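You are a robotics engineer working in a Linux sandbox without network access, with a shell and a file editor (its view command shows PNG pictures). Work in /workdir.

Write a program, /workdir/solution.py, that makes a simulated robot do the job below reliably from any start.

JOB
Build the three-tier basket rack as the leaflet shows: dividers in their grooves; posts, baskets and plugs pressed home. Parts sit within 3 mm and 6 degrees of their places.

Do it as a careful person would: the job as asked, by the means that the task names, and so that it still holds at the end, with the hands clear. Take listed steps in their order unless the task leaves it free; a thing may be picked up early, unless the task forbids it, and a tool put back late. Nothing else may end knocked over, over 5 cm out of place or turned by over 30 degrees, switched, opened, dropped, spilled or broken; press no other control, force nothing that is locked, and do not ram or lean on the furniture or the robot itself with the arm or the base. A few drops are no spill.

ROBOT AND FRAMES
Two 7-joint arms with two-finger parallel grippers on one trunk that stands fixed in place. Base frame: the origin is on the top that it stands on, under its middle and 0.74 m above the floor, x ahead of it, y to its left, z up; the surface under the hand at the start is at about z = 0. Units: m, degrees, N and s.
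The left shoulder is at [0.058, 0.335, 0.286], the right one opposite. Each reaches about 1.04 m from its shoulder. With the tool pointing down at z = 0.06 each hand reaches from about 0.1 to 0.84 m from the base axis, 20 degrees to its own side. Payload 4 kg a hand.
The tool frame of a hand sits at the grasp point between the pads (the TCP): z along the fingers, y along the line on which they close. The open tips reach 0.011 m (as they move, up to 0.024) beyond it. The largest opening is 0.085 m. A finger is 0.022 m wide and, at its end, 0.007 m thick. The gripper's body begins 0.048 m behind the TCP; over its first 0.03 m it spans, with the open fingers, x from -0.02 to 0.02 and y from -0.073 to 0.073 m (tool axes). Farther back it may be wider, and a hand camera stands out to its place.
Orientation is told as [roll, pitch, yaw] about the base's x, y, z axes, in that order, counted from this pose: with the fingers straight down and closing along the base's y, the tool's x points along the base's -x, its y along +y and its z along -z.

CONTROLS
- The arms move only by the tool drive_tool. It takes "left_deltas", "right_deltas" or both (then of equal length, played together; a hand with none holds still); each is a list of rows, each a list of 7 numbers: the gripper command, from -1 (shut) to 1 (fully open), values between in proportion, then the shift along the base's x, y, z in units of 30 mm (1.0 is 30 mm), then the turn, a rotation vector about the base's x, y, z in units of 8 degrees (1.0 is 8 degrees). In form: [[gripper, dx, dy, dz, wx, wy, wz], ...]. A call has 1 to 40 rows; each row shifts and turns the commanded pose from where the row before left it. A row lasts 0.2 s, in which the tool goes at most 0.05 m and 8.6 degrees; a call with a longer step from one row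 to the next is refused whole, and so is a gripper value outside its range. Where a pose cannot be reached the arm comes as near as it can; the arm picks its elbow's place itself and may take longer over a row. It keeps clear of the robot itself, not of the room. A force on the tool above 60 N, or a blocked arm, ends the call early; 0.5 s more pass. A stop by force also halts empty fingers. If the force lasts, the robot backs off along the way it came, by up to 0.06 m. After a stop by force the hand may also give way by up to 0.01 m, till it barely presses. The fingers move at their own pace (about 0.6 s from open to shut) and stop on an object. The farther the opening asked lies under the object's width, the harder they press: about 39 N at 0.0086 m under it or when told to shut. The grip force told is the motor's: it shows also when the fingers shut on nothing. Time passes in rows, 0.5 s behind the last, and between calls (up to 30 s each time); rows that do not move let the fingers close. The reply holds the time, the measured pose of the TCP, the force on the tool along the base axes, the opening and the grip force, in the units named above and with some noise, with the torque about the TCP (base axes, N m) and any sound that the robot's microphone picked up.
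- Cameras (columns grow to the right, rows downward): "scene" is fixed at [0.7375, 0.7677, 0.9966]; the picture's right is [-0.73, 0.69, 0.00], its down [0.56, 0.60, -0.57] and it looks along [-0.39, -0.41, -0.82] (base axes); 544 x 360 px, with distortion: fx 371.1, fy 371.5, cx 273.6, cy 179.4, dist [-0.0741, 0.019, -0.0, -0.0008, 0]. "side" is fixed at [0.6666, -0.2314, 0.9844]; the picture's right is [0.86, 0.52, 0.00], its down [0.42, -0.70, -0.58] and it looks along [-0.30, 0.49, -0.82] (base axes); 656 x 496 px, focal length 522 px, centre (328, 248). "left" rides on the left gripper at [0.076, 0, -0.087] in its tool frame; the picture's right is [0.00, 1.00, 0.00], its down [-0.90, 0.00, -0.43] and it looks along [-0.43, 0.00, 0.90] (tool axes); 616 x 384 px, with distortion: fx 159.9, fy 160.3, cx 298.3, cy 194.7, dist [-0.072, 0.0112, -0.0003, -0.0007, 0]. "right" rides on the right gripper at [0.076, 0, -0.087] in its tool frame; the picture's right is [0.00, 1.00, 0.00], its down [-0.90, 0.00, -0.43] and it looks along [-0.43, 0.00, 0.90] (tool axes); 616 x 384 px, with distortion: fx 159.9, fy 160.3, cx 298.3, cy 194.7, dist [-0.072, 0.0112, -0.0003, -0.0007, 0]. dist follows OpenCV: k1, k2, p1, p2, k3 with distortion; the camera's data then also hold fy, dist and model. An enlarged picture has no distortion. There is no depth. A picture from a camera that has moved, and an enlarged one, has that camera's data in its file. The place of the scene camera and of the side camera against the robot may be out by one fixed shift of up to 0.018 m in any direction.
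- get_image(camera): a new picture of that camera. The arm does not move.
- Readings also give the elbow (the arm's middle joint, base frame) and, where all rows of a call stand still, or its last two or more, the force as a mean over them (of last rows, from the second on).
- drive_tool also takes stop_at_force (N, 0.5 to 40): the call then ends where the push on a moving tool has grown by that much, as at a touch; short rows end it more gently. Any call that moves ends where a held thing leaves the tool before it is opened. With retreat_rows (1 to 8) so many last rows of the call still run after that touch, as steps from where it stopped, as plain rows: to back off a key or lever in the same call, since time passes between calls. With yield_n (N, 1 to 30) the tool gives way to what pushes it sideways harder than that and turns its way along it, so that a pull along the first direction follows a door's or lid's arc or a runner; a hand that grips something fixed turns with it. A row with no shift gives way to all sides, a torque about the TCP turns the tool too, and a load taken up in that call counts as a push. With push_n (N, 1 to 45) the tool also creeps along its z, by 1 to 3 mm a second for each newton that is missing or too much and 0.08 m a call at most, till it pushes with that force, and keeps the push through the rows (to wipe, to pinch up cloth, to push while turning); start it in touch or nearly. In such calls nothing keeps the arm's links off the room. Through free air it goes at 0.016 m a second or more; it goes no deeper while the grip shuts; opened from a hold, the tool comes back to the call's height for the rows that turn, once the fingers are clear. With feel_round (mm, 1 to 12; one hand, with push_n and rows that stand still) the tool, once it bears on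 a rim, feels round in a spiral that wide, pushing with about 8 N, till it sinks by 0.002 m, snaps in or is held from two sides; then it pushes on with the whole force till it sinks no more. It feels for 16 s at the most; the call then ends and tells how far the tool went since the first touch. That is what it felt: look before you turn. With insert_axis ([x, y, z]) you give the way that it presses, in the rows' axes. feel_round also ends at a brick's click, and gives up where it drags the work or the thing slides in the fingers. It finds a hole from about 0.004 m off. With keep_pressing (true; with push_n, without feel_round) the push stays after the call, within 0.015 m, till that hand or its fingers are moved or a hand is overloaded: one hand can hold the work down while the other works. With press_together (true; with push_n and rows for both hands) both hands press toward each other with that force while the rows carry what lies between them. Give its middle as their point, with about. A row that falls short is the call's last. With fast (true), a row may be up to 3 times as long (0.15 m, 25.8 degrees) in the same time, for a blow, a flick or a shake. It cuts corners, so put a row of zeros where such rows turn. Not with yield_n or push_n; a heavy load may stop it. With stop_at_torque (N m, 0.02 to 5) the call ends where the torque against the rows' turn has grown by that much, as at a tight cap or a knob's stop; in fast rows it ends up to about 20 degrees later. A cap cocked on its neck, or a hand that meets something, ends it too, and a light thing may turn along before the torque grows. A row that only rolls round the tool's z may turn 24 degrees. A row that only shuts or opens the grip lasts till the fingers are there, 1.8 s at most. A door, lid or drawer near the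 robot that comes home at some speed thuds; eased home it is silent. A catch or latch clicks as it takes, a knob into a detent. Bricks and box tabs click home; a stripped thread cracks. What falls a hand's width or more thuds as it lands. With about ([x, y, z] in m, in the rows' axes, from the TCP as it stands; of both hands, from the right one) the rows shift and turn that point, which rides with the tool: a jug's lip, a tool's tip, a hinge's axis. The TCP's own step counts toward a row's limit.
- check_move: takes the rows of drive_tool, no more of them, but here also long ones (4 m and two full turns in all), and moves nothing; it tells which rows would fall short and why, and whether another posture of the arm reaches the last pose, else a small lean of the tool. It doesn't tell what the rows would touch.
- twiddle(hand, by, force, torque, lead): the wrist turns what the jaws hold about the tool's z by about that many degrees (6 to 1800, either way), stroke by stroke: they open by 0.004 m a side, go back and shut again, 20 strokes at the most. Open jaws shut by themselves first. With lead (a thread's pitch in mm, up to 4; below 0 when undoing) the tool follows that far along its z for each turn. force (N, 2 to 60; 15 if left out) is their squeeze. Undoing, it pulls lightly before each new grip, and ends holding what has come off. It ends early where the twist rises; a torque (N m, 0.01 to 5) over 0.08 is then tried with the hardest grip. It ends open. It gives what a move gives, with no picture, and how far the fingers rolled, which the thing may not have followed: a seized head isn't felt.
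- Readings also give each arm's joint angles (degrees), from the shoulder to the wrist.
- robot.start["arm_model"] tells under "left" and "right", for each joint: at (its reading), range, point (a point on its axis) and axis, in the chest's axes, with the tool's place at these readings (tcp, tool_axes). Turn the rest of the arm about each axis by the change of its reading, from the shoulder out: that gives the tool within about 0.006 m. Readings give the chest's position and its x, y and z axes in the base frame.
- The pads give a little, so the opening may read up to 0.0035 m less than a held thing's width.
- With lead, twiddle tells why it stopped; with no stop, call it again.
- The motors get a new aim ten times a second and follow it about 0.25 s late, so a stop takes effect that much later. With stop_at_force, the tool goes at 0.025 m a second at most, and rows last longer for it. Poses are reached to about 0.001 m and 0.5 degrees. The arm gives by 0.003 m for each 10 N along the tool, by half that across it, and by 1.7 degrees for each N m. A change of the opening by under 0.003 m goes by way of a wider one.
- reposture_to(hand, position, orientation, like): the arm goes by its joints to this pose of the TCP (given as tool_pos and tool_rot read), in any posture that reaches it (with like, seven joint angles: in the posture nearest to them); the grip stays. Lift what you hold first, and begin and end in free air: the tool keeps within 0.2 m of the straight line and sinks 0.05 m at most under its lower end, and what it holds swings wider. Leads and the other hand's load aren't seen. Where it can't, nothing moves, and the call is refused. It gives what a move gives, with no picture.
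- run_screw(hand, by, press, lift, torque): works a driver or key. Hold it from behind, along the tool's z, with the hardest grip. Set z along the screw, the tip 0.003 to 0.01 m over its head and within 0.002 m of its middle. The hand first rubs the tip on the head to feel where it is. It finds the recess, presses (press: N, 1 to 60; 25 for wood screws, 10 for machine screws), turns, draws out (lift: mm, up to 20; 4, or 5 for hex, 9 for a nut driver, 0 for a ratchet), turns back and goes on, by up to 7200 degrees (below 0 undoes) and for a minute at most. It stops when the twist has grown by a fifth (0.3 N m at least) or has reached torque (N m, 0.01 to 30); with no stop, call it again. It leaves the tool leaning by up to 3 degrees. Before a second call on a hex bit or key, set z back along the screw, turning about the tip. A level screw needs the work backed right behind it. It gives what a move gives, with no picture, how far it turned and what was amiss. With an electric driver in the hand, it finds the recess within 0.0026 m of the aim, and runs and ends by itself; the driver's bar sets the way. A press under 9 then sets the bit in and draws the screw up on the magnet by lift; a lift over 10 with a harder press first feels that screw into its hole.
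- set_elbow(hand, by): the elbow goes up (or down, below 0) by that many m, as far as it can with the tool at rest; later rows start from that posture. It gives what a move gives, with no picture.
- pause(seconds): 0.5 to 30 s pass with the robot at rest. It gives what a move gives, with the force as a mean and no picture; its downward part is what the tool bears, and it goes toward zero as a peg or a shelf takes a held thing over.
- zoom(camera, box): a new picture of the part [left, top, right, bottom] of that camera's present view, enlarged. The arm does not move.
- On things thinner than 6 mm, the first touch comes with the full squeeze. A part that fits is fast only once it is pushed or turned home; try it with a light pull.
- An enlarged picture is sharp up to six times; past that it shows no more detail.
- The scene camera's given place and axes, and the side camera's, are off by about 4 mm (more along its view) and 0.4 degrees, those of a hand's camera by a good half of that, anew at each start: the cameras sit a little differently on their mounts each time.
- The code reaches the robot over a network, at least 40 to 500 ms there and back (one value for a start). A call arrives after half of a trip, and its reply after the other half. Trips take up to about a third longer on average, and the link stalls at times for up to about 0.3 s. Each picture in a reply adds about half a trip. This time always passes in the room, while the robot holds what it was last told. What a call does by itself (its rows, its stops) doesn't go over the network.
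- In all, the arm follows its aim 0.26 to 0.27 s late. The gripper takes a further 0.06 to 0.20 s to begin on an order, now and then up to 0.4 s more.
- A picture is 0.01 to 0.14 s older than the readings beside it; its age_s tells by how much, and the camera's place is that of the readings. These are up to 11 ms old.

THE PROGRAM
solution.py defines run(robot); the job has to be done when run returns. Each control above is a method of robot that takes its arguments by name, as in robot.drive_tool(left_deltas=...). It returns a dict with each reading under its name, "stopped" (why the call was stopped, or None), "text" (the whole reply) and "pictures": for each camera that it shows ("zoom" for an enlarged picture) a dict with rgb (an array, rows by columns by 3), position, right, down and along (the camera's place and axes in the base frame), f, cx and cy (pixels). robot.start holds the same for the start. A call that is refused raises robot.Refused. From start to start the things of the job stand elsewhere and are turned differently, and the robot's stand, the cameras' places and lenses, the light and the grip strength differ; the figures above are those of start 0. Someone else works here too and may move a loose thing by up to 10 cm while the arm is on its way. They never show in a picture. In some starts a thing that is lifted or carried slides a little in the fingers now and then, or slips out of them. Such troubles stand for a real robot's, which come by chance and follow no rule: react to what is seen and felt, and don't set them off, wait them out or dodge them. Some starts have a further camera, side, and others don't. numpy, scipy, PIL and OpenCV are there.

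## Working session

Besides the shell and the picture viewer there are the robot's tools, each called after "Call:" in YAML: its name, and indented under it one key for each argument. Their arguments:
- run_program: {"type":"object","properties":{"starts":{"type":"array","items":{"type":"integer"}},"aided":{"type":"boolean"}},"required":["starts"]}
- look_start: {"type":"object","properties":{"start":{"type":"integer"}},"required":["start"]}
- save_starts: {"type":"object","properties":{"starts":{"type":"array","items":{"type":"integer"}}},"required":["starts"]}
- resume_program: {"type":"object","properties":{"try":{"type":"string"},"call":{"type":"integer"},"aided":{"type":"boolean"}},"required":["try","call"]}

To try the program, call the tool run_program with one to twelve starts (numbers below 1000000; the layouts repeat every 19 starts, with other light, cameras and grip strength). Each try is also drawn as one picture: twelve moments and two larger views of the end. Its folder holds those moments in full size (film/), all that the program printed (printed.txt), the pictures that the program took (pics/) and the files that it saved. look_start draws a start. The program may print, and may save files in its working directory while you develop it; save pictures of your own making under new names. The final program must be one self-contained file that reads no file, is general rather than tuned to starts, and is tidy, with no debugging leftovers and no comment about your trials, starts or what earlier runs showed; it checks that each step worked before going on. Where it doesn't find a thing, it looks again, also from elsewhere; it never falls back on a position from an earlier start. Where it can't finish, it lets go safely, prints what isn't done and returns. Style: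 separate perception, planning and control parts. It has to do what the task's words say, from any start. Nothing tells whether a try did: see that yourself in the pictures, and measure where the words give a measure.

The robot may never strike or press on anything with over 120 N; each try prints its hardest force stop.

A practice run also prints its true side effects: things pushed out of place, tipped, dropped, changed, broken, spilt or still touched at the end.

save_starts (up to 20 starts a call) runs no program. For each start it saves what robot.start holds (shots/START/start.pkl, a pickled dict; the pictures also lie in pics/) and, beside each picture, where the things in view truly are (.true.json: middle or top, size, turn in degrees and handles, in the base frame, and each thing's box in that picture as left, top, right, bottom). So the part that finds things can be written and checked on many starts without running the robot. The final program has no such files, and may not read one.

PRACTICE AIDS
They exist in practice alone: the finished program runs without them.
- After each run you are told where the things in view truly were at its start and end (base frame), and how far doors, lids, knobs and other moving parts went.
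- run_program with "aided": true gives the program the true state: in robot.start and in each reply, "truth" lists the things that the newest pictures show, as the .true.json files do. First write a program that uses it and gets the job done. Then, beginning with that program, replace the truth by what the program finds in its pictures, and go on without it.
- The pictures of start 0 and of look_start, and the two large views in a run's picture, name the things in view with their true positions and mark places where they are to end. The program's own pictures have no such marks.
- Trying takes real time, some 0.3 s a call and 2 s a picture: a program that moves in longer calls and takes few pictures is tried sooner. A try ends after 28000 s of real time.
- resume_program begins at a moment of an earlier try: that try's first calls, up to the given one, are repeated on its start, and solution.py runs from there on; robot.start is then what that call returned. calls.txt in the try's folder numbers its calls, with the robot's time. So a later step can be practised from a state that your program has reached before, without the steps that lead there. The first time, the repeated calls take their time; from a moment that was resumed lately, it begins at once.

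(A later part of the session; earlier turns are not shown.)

```bash
cd /workdir && cat src/25_edges.py
```

```text
# --- Posts, plugs and dividers: found and measured by their outlines ---

def _lathe(*profile):
    angles = np.arange(36) * np.pi / 18
    return np.array([(r * np.cos(a), r * np.sin(a), z) for r, z in profile for a in angles])


def _plate(*corners):
    return np.array([(i * x, j * 0.0012, z) for x, z in corners for i in (-1, 1) for j in (-1, 1)])


def _slot(x):
    half = ((-0.0028, 0.0086), (-0.0014, 0.0103), (0.0014, 0.0103), (0.0028, 0.0086))
    return np.array([(x + i * dx, 0, -0.031 + i * dz) for i in (1, -1) for dx, dz in half])


# Each part as convex pieces, and the marks on it: closed lines, with the sides from which they are seen.
PIECES = {
    "post": [_lathe((0.00745, 0), (0.00845, -0.002), (0.00845, -0.0933)),
             _lathe((0.00665, -0.0933), (0.00665, -0.103), (0.0054, -0.105))],
    "plug": [_lathe((0.0087, 0), (0.0101, -0.0028), (0.0101, -0.0117)),
             _lathe((0.0066, -0.0117), (0.0066, -0.0203), (0.0051, -0.023))],
    "divider": [_plate((0.0613, -0.013), (0.0572, -0.0455), (0.0545, -0.049)), _plate((0.014, 0), (0.0195, -0.013))],
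}
MARKS = {
    "post": [(_lathe((0.00645, 0)), [(0, 0, 1)])],
    "plug": [],
    "divider": [(_slot(x), [(0, 1, 0), (0, -1, 0)]) for x in (np.arange(8) - 3.5) * 0.0126],
}


def outline(view, kind, pose, count, whole=False):
    """About so many points (base frame) on the edges that a part shows, each with a second one farther along its edge.
    Unless the whole is asked for, points outside the picture or behind its screens are left out."""
    loops = []
    for piece in PIECES[kind]:
        points = transform(pose, piece)
        loops.append(points[_hull(view.project(points))])
    eye = transform(inverse(pose), view.pose[:3, 3])
    marks = [transform(pose, line) for line, faces in MARKS[kind] if (np.array(faces) @ unit(eye - line[0])).max() > 0.35]
    corners = [view.project(loop) for loop in loops + marks]
    lengths = [np.linalg.norm(np.roll(loop, -1, 0) - loop, axis=1) + 1e-9 for loop in corners]
    spacing = sum(map(np.sum, lengths)) / count
    in_front = (0, 1) if kind == "divider" else (int(eye[2] < PIECES[kind][0][:, 2].min()),)
    pairs = []
    for i, (loop, length) in enumerate(zip(loops + marks, lengths)):
        ends = np.cumsum(length)
        along = np.arange(spacing / 2, ends[-1], spacing)
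        k = np.searchsorted(ends, along)
        sides = (np.roll(loop, -1, 0) - loop)[k]
        spots = loop[k] + (1 - (ends[k] - along) / length[k])[:, None] * sides
        pixels = view.project(spots)
        shown = whole | view.shows(spots)
        for j in in_front if i < len(loops) else ():
            shown &= (j == i) | ~_inside(pixels, corners[j], 1.0)
        pairs.append(np.stack([spots, spots + 0.001 * unit(sides)], 1)[shown])
    return np.concatenate(pairs)


def in_picture(view, pairs):
    """The pixels of an outline's points, and the normals of its edges there."""
    pixels = view.project(pairs)
    return pixels[..., 0, :], unit((pixels[..., 1, :] - pixels[..., 0, :])[..., ::-1] * (1, -1))


def edge_image(view, blur):
    """For each pixel: twice the direction of its edge as a vector no longer than 1, and the edge's strength."""
    if blur not in view.edges:
        rgb = cv2.GaussianBlur(view.rgb.astype(np.float32), (0, 0), blur)
        total = rgb.sum(2, keepdims=True) + 45
        tones = np.concatenate([np.log(total), rgb @ np.float32([[4, -2], [0, 4], [-4, -2]]) / total], 2)
        gx, gy = (cv2.Sobel(tones, -1, *order, scale=blur / 8) for order in ((1, 0), (0, 1)))
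        xx, yy, xy = (gx * gx).sum(2), (gy * gy).sum(2), (gx * gy).sum(2)
        floor = 0.012 ** 2 + 4 * np.median(xx + yy)
        view.edges[blur] = np.dstack([(xx - yy) / (xx + yy + floor), 2 * xy / (xx + yy + floor), np.sqrt(xx + yy)]).astype(np.float32)
    return view.edges[blur]


def _doubled(normals):
    return np.stack([normals[..., 0] ** 2 - normals[..., 1] ** 2, 2 * normals[..., 0] * normals[..., 1]], -1)


def _agreement(view, blur, pixels, normals):
    """How well edges with these normals lie at each set of pixels: 1 at best, 0 by chance."""
    return (sample(edge_image(view, blur), pixels)[..., :2] * _doubled(normals)).sum(-1).mean(-1)


def _blur_for(view, place, length):
    """The blur (px) that evens out so many m at a place."""
    pixels = length * view.focal[0] / np.linalg.norm(place - view.pose[:3, 3])
    return float(2.0 ** np.clip(np.round(np.log2(pixels)), 0, 3))


def _nearest_edges(view, pixels, normals, reach):
    """For each pixel, how far along its normal the best edge lies, and how clear that edge is (0 to 1)."""
    steps = np.arange(-reach - 0.5, reach + 0.6, 0.5)
    found = sample(edge_image(view, 1.0), pixels[:, None] + steps[:, None] * normals[:, None])
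    clear, strength = (found[..., :2] * _doubled(normals)[:, None]).sum(-1)[:, 1:-1], found[..., 2]
    before, here, after = strength[:, :-2], strength[:, 1:-1], strength[:, 2:]
    merit = np.maximum(clear, 0) * here ** 0.3 * ((here >= before) & (here > after)) / (1 + (steps[1:-1] / reach) ** 2)
    at = np.arange(len(pixels)), merit.argmax(1)
    bend = np.maximum(2 * here[at] - before[at] - after[at], 1e-9)
    return steps[1:-1][at[1]] + np.clip(0.25 * (after[at] - before[at]) / bend, -0.5, 0.5), np.where(merit[at] > 0, clear[at], 0)


@dataclass
class Fit:
    """A pose that fits a part's outline; support is the share of the outline that was seen there."""
    pose: np.ndarray
    support: float
    merit: float


class Matcher:
    """Fits a part to views. The part may be off its guess by the doubt: shifts and turns (rad) in a frame."""

    def __init__(self, views, kind, guess, doubt, frame=None):
        self.views, self.kind, self.doubt = views, kind, np.array(doubt, float)
        self.frame = pose_of(middle_of(kind, guess)) if frame is None else frame
        self.local = inverse(self.frame) @ guess

    def _pose(self, x):
        return nudged(self.frame, x * self.doubt) @ self.local

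    def _outlines(self, x, count):
        """The views that show the part at x, each with its outline there."""
        outlines = [(view, outline(view, self.kind, self._pose(x), count)) for view in self.views]
        return [(view, pairs) for view, pairs in outlines if len(pairs) > count / 4]

    def _edges(self, x, reach):
        """For the outlines at x: the gaps (px) to the pictures' edges, how clear those are, and how x changes the gaps."""
        nearby = [self._pose(x + step) @ inverse(self._pose(x)) for step in 0.01 * np.eye(6)]
        for view, pairs in self._outlines(x, 140):
            pixels, normals = in_picture(view, pairs)
            moves = np.stack([view.project(transform(other, pairs[:, 0])) - pixels for other in nearby], 2) / 0.01
            yield *_nearest_edges(view, pixels, normals, reach), np.einsum("pkd,pk->pd", moves, normals)

    def _starts(self, count, samples):
        """Places within the doubt where the blurred edges agree best, some way apart."""
        tries = np.random.default_rng(0).uniform(-2.2, 2.2, (samples, 6)) * np.linspace(0, 1, samples)[:, None] ** 0.25
        steps = tries * self.doubt
        turns = self.frame[:3, :3] @ Rotation.from_rotvec(steps[:, 3:]).as_matrix()
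        scores, shifts = -0.01 * (tries ** 2 * (self.doubt > 0)).sum(1), []
        for view, pairs in self._outlines(np.zeros(6), 70):
            moved = transform(inverse(self.frame), pairs) @ turns.transpose(0, 2, 1)[:, None]
            pixels, normals = in_picture(view, moved + transform(self.frame, steps[:, :3])[:, None, None])
            blur = _blur_for(view, self.frame[:3, 3], 0.12 * self.doubt[:3].max())
            scores = scores + _agreement(view, blur, pixels, normals) / len(self.views)
            shifts.append(((pixels - pixels[0]) * normals[0]).sum(2) / blur)
        starts = []
        while shifts and len(starts) < count and np.isfinite(scores.max()):
            best = scores.argmax()
            starts.append(tries[best])
            scores[np.hstack([shift - shift[best] for shift in shifts]).std(1) < 1.2] = -np.inf
        return starts

    def refine(self, x=np.zeros(6), reaches=(6, 4, 2.5, 2)):
        for reach in reaches:
            rows = list(self._edges(x, reach))
            if not rows:
                return Fit(self._pose(x), 0.0, 0.0)
            gaps, clear, slopes = (np.concatenate(column) for column in zip(*rows))
            step = np.zeros(6)
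            for width in (reach / 1.5, reach / 2.5, reach / 3.5, reach / 3.5):
                weights = 0.3 * clear / (1 + ((gaps - slopes @ step) / width) ** 2) ** 2
                step = np.linalg.solve((slopes.T * weights) @ slopes + np.eye(6), slopes.T @ (weights * gaps) - x)
            x = x + step
        support = float(np.mean(clear * np.exp(-0.5 * ((gaps - slopes @ step) / 0.9) ** 2)))
        return Fit(self._pose(x), support, support - 0.01 * float(x @ x))

    def best(self, starts=4, samples=4000, reaches=(6, 4, 2.5, 2)):
        return best_of(self.refine(x, reaches) for x in [np.zeros(6)] + self._starts(starts, samples))


def best_of(fits):
    return max(fits, key=lambda fit: fit.merit)


def likeliest(views, kind, fits):
    """Of fits in different attitudes, the one that explains most of the views' edges; each view may be a little off."""
    def evidence(view, pose):
        fit = Matcher([view], kind, pose, (0.001, 0.001, 0.001, 0.02, 0.02, 0.02)).refine()
        return (fit.support - 0.25) * len(outline(view, kind, fit.pose, 140)) / 40

    return max(fits, key=lambda fit: fit.merit + np.mean([evidence(view, fit.pose) for view in views]))


# Points that show a part's own colour.
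SKINS = {
    "post": lattice((0,), (0,), np.linspace(-0.085, -0.012, 9)),
    "plug": lattice((-0.004, 0, 0.004), (-0.004, 0, 0.004), (-0.004,)),
    "divider": np.vstack([lattice(np.linspace(-0.05, 0.05, 9), (0,), (-0.016,)), lattice((-0.008, 0, 0.008), (0,), (-0.005,))]),
}


def paleness(view):
    """1 where a pixel is white or grey, 0 where it is coloured or black."""
    rgb = cv2.GaussianBlur(view.rgb.astype(np.float32), (0, 0), 0.7)
    total = rgb.sum(2) + 20
    tint = np.hypot((rgb[..., 0] - rgb[..., 2]) / total - 0.02, 1.3 * (rgb @ np.float32([-1, 2, -1])) / total)
    return (np.clip((0.21 - tint) / 0.07, 0, 1) * np.clip((total - 70) / 50, 0, 1)).astype(np.float32)


def _edge_on(view, kind, pose):
    return kind == "divider" and abs(unit(view.pose[:3, 3] - pose[:3, 3]) @ pose[:3, 1]) < 0.2


def _wood_round(view, kind, pose):
    """The share of a part's outline that has something warmer in colour than the part beside it."""
    def warmth(pixels):
        rgb = sample(view.rgb, pixels[None])[0].astype(float)
        return (rgb[:, 0] - rgb[:, 2]) / (rgb.sum(1) + 20)

    pixels, normals = in_picture(view, outline(view, kind, pose, 200))
    own = np.median(warmth(view.project(transform(pose, SKINS[kind]))))
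    return np.mean(np.maximum(warmth(pixels + 3 * normals), warmth(pixels - 3 * normals)) > own + 0.05) if len(pixels) else 0.0


def _looks_right(view, kind, pose, pale):
    """Whether the picture has the part's colour at the pose. A divider that stands on the board also has wood round it,
    and a plug's top is no darker than what is round it."""
    on_board = lean_of(pose) < 35 and pose[2, 3] < BOARD + HEIGHT[kind] + 0.005
    if _edge_on(view, kind, pose) or (kind == "divider" and on_board and _wood_round(view, kind, pose) < 0.66):
        return False
    pixels = view.project(transform(pose, SKINS[kind]))[None]
    if kind == "plug" and lean_of(pose) < 35:
        light = view.rgb.sum(2, dtype=np.float32)
        around = view.project(transform(pose, _lathe((0.017, -0.006))))[None]
        if np.median(sample(light, pixels)) < 0.85 * np.median(sample(light, around)):
            return False
    return sample(pale, pixels).mean() > 0.45


def _peaks(view, kind, stances, area, pale):
    """Poses at which the outline agrees with the picture better than nearby, the best first."""
    tile, grain = 0.072, 0.003
    low, high = np.array(area[:2]), np.array(area[2:])
    counts = np.ceil((high - low) / tile).astype(int)
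    size = (high - low) / counts
    spots = [np.linspace(-side / 2, side / 2, 1 + int(np.ceil(side / grain))) for side in size]
    shifts, peaks = lattice(*spots, (0,)), []
    for cell, stance in itertools.product(lattice(*map(range, counts)), stances):
        pose = shifted(stance, (*(low + (cell + 0.5) * size), 0))
        if _edge_on(view, kind, pose) or not view.sees(pose[:3, 3] + shifts[::37]).any():
            continue
        likely = np.flatnonzero(sample(pale, view.project(transform(pose, SKINS[kind]) + shifts[:, None])).mean(1) > 0.35)
        if len(likely):
            pairs = outline(view, kind, pose, 60, whole=True)
            scores = np.zeros((len(spots[0]), len(spots[1])), np.float32)
            scores.flat[likely] = _agreement(view, _blur_for(view, pose[:3, 3], 0.0016),
                                             view.project(pairs[:, 0] + shifts[likely, None]), in_picture(view, pairs)[1])
            tops = np.flatnonzero((scores > 0.22) & (scores == cv2.dilate(scores, np.ones((5, 5), np.uint8))))
            peaks += [(scores.flat[i], shifted(pose, shifts[i])) for i in tops]
    return [pose for _, pose in sorted(peaks, key=lambda peak: -peak[0])]


def doubt_for(kind, pose):
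    """How far a loose part may be from where a search puts it: shifts and turns (rad) in the base's axes."""
    if lean_of(pose) > 35:
        return (0.004, 0.004, 0.007, 0.06, 0.06, 0.15 if kind == "plug" else 0.07)
    return (0.003, 0.003, 0.0007, 0, 0, 0.06 * (kind == "divider"))


def search(view, kind, stances, area, hidden_by=(), tries=36):
    """Fits of parts in one of the stances anywhere in an area (least x and y, greatest x and y), the best first.
    Places in line with the parts of hidden_by are left out."""
    pale = paleness(view)
    covers = [view.project(transform(part.pose, BASKET_HULL) if part.kind == "basket"
                           else corners_of(part.kind, part.pose, -0.001)) for part in hidden_by]
    covers = [cover[_hull(cover)] for cover in covers]
    tried, fits = [], []
    for pose in _peaks(view, kind, stances, area, pale):
        middle = middle_of(kind, pose)
        if (sum(np.linalg.norm(middle - other) < 0.022 for other in tried) >= (8 if lean_of(pose) > 35 else 3)
                or any(_inside(view.project(middle[None]), cover, 0.0)[0] for cover in covers)):
            continue
        tried.append(middle)
        fit = Matcher([view], kind, pose, doubt_for(kind, pose)).refine(reaches=(3 * _blur_for(view, middle, 0.0012), 5, 3, 2))
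        if view.shows(transform(fit.pose, SKINS[kind])).mean() > 0.6 and _looks_right(view, kind, fit.pose, pale):
            fits.append(fit)
        if len(tried) == tries:
            break
    return distinct(kind, fits)


def distinct(kind, fits):
    """The best fit at each place, the best first."""
    kept = []
    for fit in sorted(fits, key=lambda fit: -fit.merit):
        if all(np.linalg.norm(middle_of(kind, fit.pose) - middle_of(kind, other.pose)) > 0.022 for other in kept):
            kept.append(fit)
    return kept


def agreed_on(kind, fits):
    """The poses on which fits from several pictures agree, the surest first."""
    def weight(fit):
        return sum(other.support * np.exp(-0.5 * (gap_between(fit.pose, other.pose) / 0.007) ** 2)
                   for other in fits if other.support > 0.38)

    return [fit.pose for fit in distinct(kind, [replace(fit, merit=weight(fit)) for fit in fits]) if fit.merit > 0.82]


def pin_down(views, kind, pose):
    """The best fit in all views of a part that the first shows at about this pose.
    From one view neither its distance nor its lean is known, and its ends look much alike."""
    middle, length = middle_of(kind, pose), pose[:3, 0 if kind == "divider" else 2]
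    ray = unit(views[0].pose[:3, 3] - middle)
    across = unit(np.cross(ray, length))
    frame = pose_of(middle + 0.012 * ray, np.column_stack([np.cross(across, ray), across, ray]))
    doubt = (0.004, 0.003, 0.013, 0.3, 0.25, 0.03) if kind == "divider" else (0.006, 0.001, 0.013, 0, 0.4, 0.02)
    rough = Matcher(views, kind, shifted(pose, 0.012 * ray), doubt, frame).best(8, 12000, (12, 8, 5, 3, 2)).pose
    guesses = [guess for guess in (rough, flipped(kind, rough)) if kind == "plug" or lean_of(guess) < 160]
    for stance in standing(kind, 0) + lying(kind, 0)[::2] if kind == "plug" else ():
        guesses.append(shifted(stance, middle_of(kind, rough) - middle_of(kind, stance)))
    doubt = (0.003,) * 3 + (0.15 if kind == "plug" else 0.06,) * 3
    return likeliest(views, kind, [Matcher(views, kind, guess, doubt).best(3) for guess in guesses])


def looks_right_in(views, kind, pose):
    return np.mean([_looks_right(view, kind, pose, paleness(view)) for view in views]) >= 0.5


def settled(kind, pose):
    """A fitted pose, made upright if it nearly is; a lying post's or plug's with its x pointing down."""
    if lean_of(pose) < {"plug": 12, "post": 3, "divider": 3}[kind]:
        return level_pose(pose[:3, 3], yaw_of(pose))
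    if kind == "divider" or abs(pose[2, 2]) > 0.97:
        return pose
    side = unit(np.cross(UP, pose[:3, 2]))
    return pose_of(pose[:3, 3], np.column_stack([np.cross(side, pose[:3, 2]), side, pose[:3, 2]]))


def find_basket(views, colour, tops):
    """The pose of a basket that a picture shows as a whole, with its top at about one of the heights, or None."""
    sightings = [sight_basket(view, colour, guess, FREE, 30)
                 for view in views for top in tops for guess in basket_outlines(view, colour, top)]
    sightings = [sighting for sighting in sightings if sighting and rim_agrees(sighting.view, colour, sighting.pose)]
    return at_rest(max(sightings, key=lambda sighting: len(sighting.holes)).pose, tops) if sightings else None


def at_rest(pose, tops):
    """A basket's pose, made level at the nearest of the heights if it is close to that."""
    top = min(tops, key=lambda top: abs(top - pose[2, 3]))
    return level_pose((*pose[:2, 3], top), yaw_of(pose)) if lean_of(pose) < 2.5 and abs(top - pose[2, 3]) < 0.008 else pose


def fit_on_points(pose, local, points):
    """The pose shifted and turned in the level so that its local points come nearest to the points."""
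    def misfit(x):
        return (transform(nudged(pose, (x[0], x[1], 0, 0, 0, x[2])), local) - points)[:, :2].ravel() * 1000

    x = least_squares(misfit, np.zeros(3), x_scale=0.001).x
    return nudged(pose, (x[0], x[1], 0, 0, 0, x[2]))
```

```bash
cd /workdir && grep -v "repos err\|drive g=\|TRUE" runs/018_start29/log.txt | cut -c1-220 | head -150
```

```text
#3 zoom right _sweep
#5 zoom right _sweep
#9 zoom left _sweep
#11 zoom left _sweep
#14 zoom right _sweep
#16 zoom right _sweep
#20 zoom left _sweep
#22 zoom left _sweep
#24 zoom left _calibrate
#28 zoom left _calibrate
#31 zoom left _calibrate
#33 zoom left _calibrate
#38 zoom right _calibrate
#40 zoom right _calibrate
#42 zoom right _calibrate
#44 zoom right _calibrate
  @_calibrate [218.2 299.4  72.4] [-0.   0.  89.9] [array([ 0.43,  1.44,  2.06, -0.17,  0.14,  0.09]), array([ 0.07, -0.51,  3.91,  0.06,  0.15, -0.15])] (2.9s)
  @search post 0.82@[414, -14, 67] 0.82@[414, 32, 67] 0.79@[349, -106, 67] 0.78@[414, -106, 67] 0.75@[349, -60, 67] 0.75@[414, -60, 67] 0.75@[349, -14, 67] 0.73@[349, 32, 67] (0.8s)
  @search post 0.72@[348, 32, 67] 0.61@[414, 34, 67] 0.55@[349, -15, 67] 0.45@[414, -14, 67] 0.41@[441, 199, 67] 0.33@[415, -58, 67] 0.31@[449, 294, 67] 0.30@[448, 4, 67] 0.30@[439, 137, 67] (0.8s)
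  @search post 0.35@[451, 360, 67] 0.30@[441, 200, 67] (0.9s)
  @search post 0.51@[104, 745, 67] 0.43@[450, 424, 67] (0.8s)
  @search post 0.79@[349, -106, 67] 0.71@[414, -106, 67] 0.69@[349, -60, 67] 0.67@[350, -16, 67] 0.64@[350, 31, 67] 0.53@[415, 29, 67] 0.50@[414, -60, 67] 0.39@[414, -16, 67] 0.35@[411, 78, 67] (0.8s)
  @search post 0.84@[414, 32, 67] 0.82@[414, -60, 67] 0.79@[349, -60, 67] 0.78@[414, -14, 67] 0.77@[349, -14, 67] 0.72@[349, 32, 67] 0.71@[349, -106, 67] (0.8s)
  @search post  (0.9s)
  @search post 0.32@[116, 523, 67] (0.6s)
  @search divider  (4.6s)
  @search divider  (6.6s)
  @search divider 0.70@[385, 595, 37] 0.40@[386, 636, 37] 0.34@[409, 591, 36] (7.3s)
  @search divider 0.59@[384, 683, 37] 0.53@[384, 548, 37] 0.45@[384, 593, 37] 0.31@[429, 686, 37] 0.30@[409, 549, 37] (5.4s)
  @search divider  (4.9s)
  @search divider  (6.7s)
  @search divider 0.58@[384, 551, 37] 0.55@[384, 596, 36] 0.53@[385, 641, 36] 0.33@[409, 551, 36] (9.5s)
  @search divider 0.69@[385, 640, 37] 0.49@[385, 685, 37] 0.37@[408, 636, 37] (6.6s)
  @search plug  (1.6s)
  @search plug 0.93@[438, 186, 11] 0.92@[365, 354, 23] 0.92@[451, 315, 23] 0.89@[437, 103, 12] 0.38@[397, 109, 24] (1.4s)
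  @search plug 0.74@[452, 316, 24] 0.69@[438, 107, 24] 0.66@[362, 350, 11] 0.66@[438, 177, 12] 0.44@[402, 252, 11] (1.5s)
  @search plug 0.36@[99, 791, 23] 0.36@[97, 692, 23] 0.34@[88, 767, 11] 0.33@[88, 743, 11] 0.31@[394, 715, 12] (1.3s)
  @search plug 0.75@[437, 105, 24] 0.34@[389, -24, 11] 0.30@[449, -145, 23] (1.6s)
  @search plug 0.89@[438, 107, 24] 0.89@[439, 188, 24] 0.74@[365, 354, 24] 0.65@[451, 315, 23] 0.41@[395, 265, 12] 0.32@[402, 108, 23] (1.6s)
  @search plug 0.93@[364, 355, 24] 0.91@[452, 316, 23] 0.88@[439, 188, 24] (1.6s)
  @search plug 0.32@[83, 463, 11] (1.4s)
  @survey 
    blue basket [218.2 299.4  72.4] [-0.   0.  89.9]
    pink basket [192.6  -1.2  60. ] [  0.    0.  116.9]
    yellow basket [219.9 603.8  60. ] [ 0.  0. 90.]
    post [348.9  32.2 119.5] [0. 0. 0.]
    post [414.1  31.9 119.5] [0. 0. 0.]
    post [349.2 -15.  119.4] [0. 0. 0.]
    post [414.4 -14.3 119.5] [0. 0. 0.]
    post [ 348.9 -105.9  119.5] [0. 0. 0.]
    post [348.9 -59.9 119.6] [0. 0. 0.]
    post [414.  -60.1 119.5] [0. 0. 0.]
    post [ 414.  -106.2  119.5] [0. 0. 0.]
    divider [385.1 594.6  61. ] [ 0.   0.  -0.1]
    divider [385.2 640.3  61. ] [ 0.   0.  -0.2]
    divider [384.5 550.6  61.1] [ 0.   0.  -0.3]
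    divider [384.3 683.2  61. ] [0.  0.  0.1]
    plug [451.3 315.5  35. ] [0. 0. 0.]
    plug [364.7 354.4  35. ] [0. 0. 0.]
    plug [437.6 106.8  35. ] [0. 0. 0.]
    plug [438.6 187.6  35. ] [0. 0. 0.] (78.3s)
  @choose_grasp ===== divider [0.3851 0.5946 0.061 ] left hold 1.00 passing=False cost 2.82 (2.4s)
#49 zoom left confirm
  @search divider 0.48@[383, 596, 37] (0.6s)
  @search divider  (0.0s)
  @confirm True [382.6 595.7  61.1] [ 0.   0.  -0.2] (0.6s)
#56 zoom left bring
  @sight_basket blue 97 [217.2 299.4  72.6] [-0.  -0.  89.8] d=[-0.   1.   0.1] [-0.  -0.  -0.1] (0.2s)
  @bring seat [217.1 259.4  76.5] [ -0.    0.  179.8] (0.5s)
PRINT divider on the blue basket: the divider slipped from the fingers
PRINT divider on the blue basket: the left arm was stopped: stopped (left hand): the held thing left the tool; the commanded pose is now the measured one
  @choose_grasp ===== divider [0.3852 0.6403 0.061 ] left hold 1.00 passing=False cost 3.20 (2.6s)
#64 zoom left confirm
  @search divider 0.51@[383, 640, 37] (0.9s)
  @search divider  (0.0s)
  @confirm True [382.5 640.4  61.2] [ 0.   0.  -0.2] (0.9s)
#71 zoom left bring
  @sight_basket blue 94 [217.6 299.3  72.6] [-0.1 -0.1 89.8] d=[-0.1 -0.3  0.1] [-0. -0. -0.] (0.1s)
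  @bring seat [217.4 259.3  76.6] [ -0.1   0.1 179.8] (0.5s)
  @entered divider False at [-0.5 -0.3 48.6]
PRINT divider on the blue basket: the divider did not go in
#80 zoom right _side_view
  @best divider 0.56 [218.6 259.  136.4] [  0.1  -0.1 179.9] d=[-1.6 -0.1 -0.4] [-0.  -0.2 -0. ] foot=[ 1.5  0.1 -0.4] (0.4s)
#81 zoom left bring
  @sight_basket blue 94 [217.6 299.2  72.7] [-0.1 -0.1 89.8] d=[-0.1 -0.1  0. ] [-0. -0. -0.] (0.1s)
  @bring seat [217.5 259.2  76.6] [ -0.1   0.1 179.8] (1.0s)
  @entered divider False at [ 0.3  0.1 48. ]
  @entered divider False at [-0.3 -1.9 48.3]
  @entered divider False at [-0.4  1.8 48. ]
PRINT divider on the blue basket: the divider did not go in
#97 zoom right _side_view
  @best divider 0.61 [218.7 259.1 136.8] [ -0.3   0.  180. ] d=[-0.8 -0.  -0.1] [-0.  -0.1 -0. ] foot=[ 0.7  0.  -0.1] (0.5s)
#98 zoom left bring
  @sight_basket blue 96 [217.6 299.3  72.7] [-0.2 -0.1 89.8] d=[ 0.1 -0.   0. ] [-0. -0.  0.] (0.2s)
  @bring seat [217.5 259.3  76.6] [ -0.1   0.2 179.8] (1.1s)
  @entered divider False at [-0.1 -0.1 47.8]
  @entered divider False at [-0.1 -1.8 35.3]
  @entered divider False at [-0.   1.4 48. ]
  @entered divider False at [-0.2 -4.  34.7]
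  @entered divider False at [-0.6  4.1 34.1]
PRINT divider on the blue basket: the divider did not go in
PRINT divider on the blue basket: the divider was put down
#124 zoom left _shots
  @search divider  (22.5s)
#126 zoom left _shots
  @search divider  (5.3s)
#128 zoom left _shots
  @search divider 0.67@[383, 596, 37] 0.33@[415, 595, 24] 0.31@[351, 599, 24] (22.6s)
#130 zoom left _examine
#132 zoom left _examine
#135 zoom left _examine
  @pin_down divider 0.49 [382.6 595.   63.6] [-2.2  0.1 -0.2] mid [382.6 594.1  39.2] lean 2 from [383. 596.  37.] lean 0 (6.2s)
  @find divider [382.6 595.   63.6] [ 0.   0.  -0.2] (58.2s)
  @choose_grasp ===== divider [0.3826 0.595  0.0636] left hold 1.00 passing=False cost 2.57 (2.1s)
#143 zoom left bring
  @sight_basket blue 96 [218.5 299.5  72.8] [-0.2 -0.1 90. ] d=[ 0.2 -0.9  0.1] [-0.  -0.   0.2] (0.2s)
  @bring seat [218.5 259.5  76.7] [  -0.1    0.2 -180. ] (0.7s)
  @entered divider False at [ 0.1  0.1 54.7]
PRINT divider on the blue basket: the divider did not go in
#151 zoom right _side_view
  @best divider 0.47 [217.  259.1 131.3] [  -0.     0.2 -179.9] d=[ 1.9 -0.  -5.5] [-0.   0.2  0. ] foot=[-1.7  0.  -5.5] (0.6s)
#152 zoom left bring
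  @sight_basket blue 97 [218.3 299.2  72.8] [-0.2 -0.1 90. ] d=[-0.3  0.1  0. ] [-0. -0. -0.] (0.2s)
  @bring seat [218.3 259.1  76.7] [  -0.1    0.2 -180. ] (1.3s)
  @entered divider False at [ 0.3 -0.2 48.4]
  @entered divider False at [-0.1 -2.4 48. ]
  @entered divider False at [ 0.8  2.  48.3]
PRINT divider on the blue basket: the divider did not go in
#168 zoom right _side_view
  @best divider 0.51 [218.5 259.4 137. ] [  -0.     0.3 -179.9] d=[ 0.1 -0.1  0.3] [-0.   0.1 -0. ] foot=[0.  0.1 0.3] (0.5s)
#169 zoom left bring
  @sight_basket blue 97 [218.3 299.3  72.7] [-0.2 -0.1 90.1] d=[ 0.1  0.  -0. ] [-0. -0.  0.] (0.2s)
  @bring seat [218.4 259.3  76.6] [  -0.1    0.2 -179.9] (1.3s)
  @entered divider False at [ 0.2 -0.1 48.5]
  @entered divider False at [-0.  -2.2 48.6]
  @entered divider False at [-0.4  1.9 48.7]
  @entered divider False at [-0.6 -4.  35.6]
  @entered divider False at [-0.5  4.3 35.5]
PRINT divider on the blue basket: the divider did not go in
PRINT divider on the blue basket: the divider did not go back into its holder
PRINT divider on the blue basket: the divider did not go back into its holder
PRINT divider on the blue basket: the divider did not go back into its holder
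PRINT divider on the blue basket: the divider did not go back into its holder
PRINT Stopped: a step keeps failing.
PRINT Stopped: the divider did not go back into its holder.
PRINT Not done: the divider on the blue basket.
PRINT Not done: the divider on the blue basket.
PRINT Not done: the post on the blue basket.
PRINT Not done: the post on the blue basket.
PRINT Not done: the post on the blue basket.
```

```bash
cd /workdir && sed -n '/^#56 /,/^#64 /p' runs/018_start29/log.txt | cut -c1-260; echo ------; grep -n "PRINT" runs/018_start34/log.txt | cut -c1-240 | head -20; echo -----; grep -n "PRINT" runs/018_start23/log.txt | cut -c1-240 | head -30
```

```text
#56 zoom left bring
      TRUE grey divider [0.219, 0.259, 0.088] yaw 90.0 tilt 1
  @sight_basket blue 97 [217.2 299.4  72.6] [-0.  -0.  89.8] d=[-0.   1.   0.1] [-0.  -0.  -0.1] (0.2s)
  @bring seat [217.1 259.4  76.5] [ -0.    0.  179.8] (0.5s)
#57 t=164.2 l repos err=[-0.5  0.3 -0.3] dq=0.2 -> [0.2165, 0.2597, 0.1274] [0.0, -24.9, 179.9] F[0.6, -0.2, 0.4] T[0.01, 0.02, -0.02] w=0.0025 
#58 t=166.4 l drive g=-1.00 d=[  0.   0. -60.] stop=4 -> [0.2162, 0.2599, 0.102] [0.0, -24.9, 179.9] F[1.5, -0.4, 1.0] T[0.01, 0.0, 0.02] w=0.0001 STOP:stopped in row 8 (left hand): the force on the tool changed by as much as was asked; the c
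PRINT divider on the blue basket: the divider slipped from the fingers
#59 t=167.8 l repos err=[ -2.4   8.6 -89.5] dq=34.1 -> [0.216, 0.259, 0.1053] [0.1, -24.8, 176.4] F[0.0, 0.4, 0.1] T[0.02, 0.0, -0.03] w=0.0001 STOP:stopped (left hand): the held thing left the tool; the commanded pose is now the measured 
#60 t=169.0 l drive g=-1.00 d=[0. 0. 0.]  -> [0.2161, 0.2592, 0.1054] [0.1, -24.8, 176.4] F[-0.3, 0.4, -0.1] T[0.01, 0.02, -0.01] w=0.0001 
PRINT divider on the blue basket: the left arm was stopped: stopped (left hand): the held thing left the tool; the commanded pose is now the measured one
  @choose_grasp ===== divider [0.3852 0.6403 0.061 ] left hold 1.00 passing=False cost 3.20 (2.6s)
#61 t=172.7 l drive g=-0.48 d=[0. 0. 0.]  -> [0.2161, 0.2592, 0.1054] [0.1, -24.8, 176.4] F[-0.5, -0.6, 0.3] T[-0.05, -0.02, -0.02] w=0.0221 
#62 t=174.3 l repos err=[ 0.7 -0.  -0.5] dq=0.1 -> [0.2168, 0.2591, 0.1552] [0.1, -24.7, 176.4] F[-0.1, -0.2, 0.0] T[0.04, 0.0, 0.01] w=0.0221 
#63 t=177.1 l repos err=[-0.7  0.3 -0. ] dq=0.9 -> [0.3843, 0.5806, 0.12] [0.1, -24.9, 179.7] F[0.2, 0.2, 0.2] T[-0.01, -0.02, 0.01] w=0.0221 
#64 zoom left confirm
------
189:PRINT post on the blue basket: the post did not go in
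610:PRINT plug on the yellow basket: the plug slipped from the fingers
614:PRINT plug on the yellow basket: the left arm was stopped: stopped (left hand): the held thing left the tool; the commanded pose is now the measured one
757:PRINT Stopped: a further plug is not to be seen.
760:PRINT Not done: the plug on the yellow basket.
-----
687:PRINT plug on the yellow basket: the plug is not where it was seen
719:PRINT plug on the yellow basket: reposture_to was refused: it found no way there; nothing moved
732:PRINT plug on the yellow basket: reposture_to was refused: it found no way there; nothing moved
741:PRINT plug on the yellow basket: the plug was put down
770:PRINT plug on the yellow basket: reposture_to was refused: it found no way there; nothing moved
783:PRINT plug on the yellow basket: reposture_to was refused: it found no way there; nothing moved
792:PRINT plug on the yellow basket: the plug was put down
821:PRINT plug on the yellow basket: reposture_to was refused: it found no way there; nothing moved
834:PRINT plug on the yellow basket: reposture_to was refused: it found no way there; nothing moved
843:PRINT plug on the yellow basket: the plug was put down
872:PRINT plug on the yellow basket: reposture_to was refused: it found no way there; nothing moved
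885:PRINT plug on the yellow basket: reposture_to was refused: it found no way there; nothing moved
894:PRINT plug on the yellow basket: the plug was put down
895:PRINT Stopped: a step keeps failing.
898:PRINT Not done: the plug on the yellow basket.
```

```bash
cd /workdir && cat dev/debug.py | head -220; cat dev/build; cat dev/drops.py
```

```text
# ---------------------------------------------------------------- development only
import builtins, pickle, sys, traceback, time as _time
np.set_printoptions(suppress=True, precision=4, linewidth=200)
_log = open('log.txt', 'w')
def log(*a): builtins.print(*a, file=_log, flush=True)
def print(*a): log('PRINT', *a); builtins.print(*a)
_call = Link.call
_n = [0]
_truth = []
_B = []
def _moved(r):
    T = r.get('truth') or []
    for t in T:
        c = np.array(t['centre']); same = [u for u in _truth if u['name'] == t['name']]
        u = min(same, key=lambda u: np.linalg.norm(c - u['centre'])) if same else None
        if u is None or np.linalg.norm(c - u['centre']) > 0.0015 or abs(t['tilt'] - u['tilt']) > 1:
            log('      TRUE', t['name'], t['centre'], 'yaw', t['yaw'], 'tilt', t['tilt']); _truth.append(t)
def ps(P): return f'{(P[:3,3]*1000).round(1)} {Rotation.from_matrix(P[:3,:3]).as_euler("xyz",degrees=True).round(1)}'
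def _caller():
    names = [f.name for f in traceback.extract_stack()]
    return next((n for n in names[::-1] if n in ('_sweep', '_shots', '_examine', '_calibrate', 'confirm', 'measure_posts', '_side_view', 'measure_load', 'inspect', 'bring', 'survey') or n.startswith('x_')), names[-5])
def _logged(self, control, **a):
    _n[0] += 1
    checks, self.checks = self.checks, []
    try:
        r = _call(self, control, **a)
    except Trouble as e:
        log(f'#{_n[0]} {control} REFUSED', str(e)[:300], a); raise
    finally:
        self.checks = checks
    if control in ('zoom', 'get_image'):
        tag = _caller()
        for k, p in r['pictures'].items():
            q = dict(p); q['readings'] = {k: v for k, v in self.readings.items() if k.startswith(('left_', 'right_', 'truth'))}; q['camera'] = a['camera']
            q['rgb'] = None; q['tag'] = tag
            if _B:
                q['mount'] = _B[0].station.cameras[a['camera']].mount.copy()
                q['parts'] = [(x.kind, x.colour, x.fitted, x.pose) for x in _B[0].workshop.parts]
                arm = _B[0].loaded_arm; q['load'] = arm and (arm.load.part.kind, arm.load.part.colour, arm.load_pose, arm.hand)
            cv2.imwrite(f'c{_n[0]:04d}.png', p['rgb'][:, :, ::-1]); pickle.dump(q, open(f'c{_n[0]:04d}.pkl', 'wb'))
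        log(f'#{_n[0]} {control}', a['camera'], tag); _moved(r)
    else:
        h = a.get('hand') or ('left' if 'left_deltas' in a else 'right')
        d = ''
        if control == 'drive_tool':
            rows = np.array(a[h + '_deltas']); d = f'g={rows[-1,0]:.2f} d={(rows[:,1:4].sum(0)*30).round(1)} ' + ' '.join(f'{k[:4]}={v}' for k, v in a.items() if 'deltas' not in k and 'axis' not in k)
        if control == 'reposture_to':
            d = f"err={((np.array(r[h+'_tool_pos'])-a['position'])*1000).round(1)} dq={np.abs(np.array(r[h+'_joint angles'])-a['like']).max():.1f}"
        log(f"#{_n[0]} t={r['t']:.1f} {h[0]} {control[:5]} {d} -> {r[h+'_tool_pos']} {r[h+'_tool_rot']} F{r[h+'_contact_force']} T{r[h+'_ft_torque']} w={r[h+'_grip_width']}", 'STOP:' + str(r['stopped'])[:90] if r['stopped'] else '')
        for l in r['text'].split('\n'):
            if not l.startswith(('t:', 'left_', 'right_', 'chest', 'stopped')) and 'allow a turn' not in l and 'as much as was asked' not in l and l.strip(): log('      >>', l[:330])
    for check in checks: check()
    return r
Link.call = _logged
def _after(owner, name, fn):
    old = getattr(owner, name) if not isinstance(owner, dict) else owner[name]
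    def new(*a, **k):
        t = _time.process_time(); r = old(*a, **k); m = fn(r, *a, **k)
        if m: log(f'  @{name}', m, f'({_time.process_time() - t:.1f}s)')
        return r
    if isinstance(owner, dict): owner[name] = new
    else: setattr(owner, name, new)
_G = globals()
_after(Builder, '__init__', lambda r, s, robot: _B.append(s))
_after(_G, 'search', lambda r, v, kind, *a, **k: f'{kind} ' + ' '.join(f'{f.support:.2f}@{(middle_of(kind, f.pose)*1000).round().astype(int).tolist()}' for f in r[:10] if f.support > 0.3))
_after(_G, 'sight_basket', lambda r, v, c, g, *a, **k: _caller() not in ('_sweep', 'survey', '_calibrate') and f'{c} ' + (f'{len(r.holes)} {ps(r.pose)} d={ps(inverse(g) @ r.pose)}' if r else 'None'))
_after(_G, 'rim_agrees', lambda r, *a: _caller() != 'survey' and str(r))
_after(_G, 'pin_down', lambda r, v, kind, pose: f'{kind} {r.support:.2f} {ps(r.pose)} mid {(middle_of(kind, r.pose) * 1000).round(1)} lean {lean_of(r.pose):.0f} from {(middle_of(kind, pose) * 1000).round()} lean {lean_of(pose):.0f}')
_after(_G, 'plan_offer', lambda r, *a: str(r and ps(r[0])))
_after(Matcher, 'best', lambda r, s, *a: _caller() != '_examine' and f'{s.kind} {r.support:.2f} {ps(r.pose)} d={ps(inverse(s._pose(np.zeros(6))) @ r.pose)} foot={((transform(r.pose, (0, 0, -HEIGHT[s.kind])) - transform(s._pose(np.zeros(6)), (0, 0, -HEIGHT[s.kind]))) * 1000).round(1)}')
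def _cal(r, s, pose):
    pickle.dump({h: s.station.cameras[h].mount for h in HANDS}, open('mounts.pk', 'wb'))
    return f'{ps(r)} {[np.r_[s.station.cameras[h].mount[:3] * 1000, np.degrees(s.station.cameras[h].mount[3:])].round(2) for h in HANDS]}'
_after(Scout, '_calibrate', _cal)
_after(Scout, 'survey', lambda r, s: '\n' + '\n'.join(f'    {p.name} {ps(p.pose)}' for p in s.workshop.parts if p.kind in COUNT))
_after(Scout, 'measure_posts', lambda r, s, b, places, *a: ' '.join('None' if p is None else str(((p - b.pose @ q)[:3, 3] * 1000).round(1)) for p, q in zip(r, places)))
_after(Builder, 'check_tier', lambda r, s, slot, *a: ps(slot.pose))
_after(Scout, 'inspect', lambda r, s, kind, c, seat: 'None' if r is None else f'{kind} off {(np.array(misplacement(kind, r, seat)) * 1000).round(1)}')
_after(Scout, 'find', lambda r, *a: 'None' if r is None else f'{r.name} {ps(r.pose)}')
_after(Scout, 'confirm', lambda r, s, h, p: f'{r} {ps(p.pose)}')
_after(Builder, 'choose_grasp', lambda r, *a, **k: f'===== {r[1].part.name} {r[1].part.pose[:3, 3]} {r[0]} hold {r[1].hold.cost:.2f} passing={r[1].hold.passing} cost {r[1].cost:.2f}')
_after(Builder, 'bring', lambda r, s, arm, base, slots: f'seat {ps(r[1])}')
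_after(Builder, 'press', lambda r, *a, **k: f'height {r * 1000:.1f}')
_route = Planner.route
def _timed_route(self, *a, **k):
    t = _time.process_time(); r = _route(self, *a, **k); t = _time.process_time() - t
    if t > 2 or r is None: log(f'  @route {r and len(r)} ({t:.1f}s)')
    return r
Planner.route = _timed_route
_gone = Builder.goes_in
def _gone2(self, arm, seat, snaps):
    r = _gone(self, arm, seat, snaps)
    log('  @entered', arm.load.part.kind, r, 'at', ((arm.load_pose - seat)[:3, 3] * 1000).round(1)); return r
Builder.goes_in = _gone2
_after(Builder, 'set_straight', lambda r, s, p, seat: ps(p.pose))
_run = run
def run(robot):
    try: _run(robot)
    except Exception: log(traceback.format_exc()); builtins.print('CRASH')
#!/bin/bash
# dev/build            -> final file;   dev/build extra.py ... -> with debug and extras appended
cd /workdir
if [ $# -eq 0 ]; then cat src/*.py > solution.py; else cat src/*.py dev/debug.py "$@" > solution.py; fi
python -c "import ast;ast.parse(open('solution.py').read())" && wc -l solution.py


# deliberate drops, to practise the recovery
DROP = {"divider": 0.45, "post": 0.3, "basket": 0.35, "plug": 0.55}
Builder.MOST_FAILURES = 16
_rng = [None]
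def _release(arm, shift):
    load = arm.load; arm.load = None
    log('  @DROP', load.part.name, 'at', (arm.pose @ load.pose)[:3, 3])
    arm.command = float(np.interp(load.hold.width + 0.02, arm.OPENINGS, arm.COMMANDS)); arm._drive(np.tile(np.r_[shift, 0, 0, 0] / 3, (3, 1)))
    arm.load = load; arm.set_opening(0)
_travel = Arm.travel
def _travel2(self, pose, posture=None):
    load = self.load
    if _rng[0] is None: _rng[0] = np.random.default_rng(int(abs(self.link.robot.start['left_tool_pos'][0]) * 1e4) + SEED)
    rng = _rng[0]
    if load and not getattr(load.part, 'seen', False) and not load.doubts and not load.hold.passing:
        load.part.seen = True
        if rng.random() < DROP[load.part.kind]:
            route = [self.posture] + self.planner.route(self.posture, posture, self.opening, load)
            ends = np.cumsum([0] + [np.abs(b - a).max() for a, b in zip(route, route[1:])])
            u = np.clip(rng.uniform(-0.05, 1.1), 0, 1) * ends[-1]
            at = lambda u: np.array([np.interp(u, ends, column) for column in np.array(route).T])
            for e, q in zip(ends[1:], route[1:]):
                if e < u: self._reposture(self.linkage.forward(q)[0][0], q)
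            if u > 0: self._reposture(self.linkage.forward(at(u))[0][0], at(u))
            ahead = self.linkage.forward(at(u + 0.12))[0][0][:3, 3] - self.pose[:3, 3]
            _release(self, ahead * (u > 0))
    return _travel(self, pose, posture)
Arm.travel = _travel2
_find = Scout.find
def _find2(self, *a):
    r = _find(self, *a)
    if r: r.seen = True
    return r
Scout.find = _find2
CAP = 1800
def _build(self):
    self.scout.survey()
    failures, trouble = Counter(), None
    while slots := self.due_slots:
        if self.station.link.readings['t'] > CAP: raise Hopeless('time cap')
        try:
            try:
                if trouble: self.recover(trouble, slots)
                elif any(slot.part for slot in slots): self.secure(next(slot for slot in slots if slot.part))
                else: self.fill_one(slots)
                trouble = None
            except Trouble as new:
                trouble = new; key = (slots[0].name, len(slots)); failures[key] += 1
                print(f"{slots[0].name}: {trouble}")
                if failures[key] > 5: raise Hopeless("a step keeps failing")
        except Hopeless as e:
            print('GIVEN UP', slots[0].name, e)
            raise
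Builder.build = _build
SEED = 0
```

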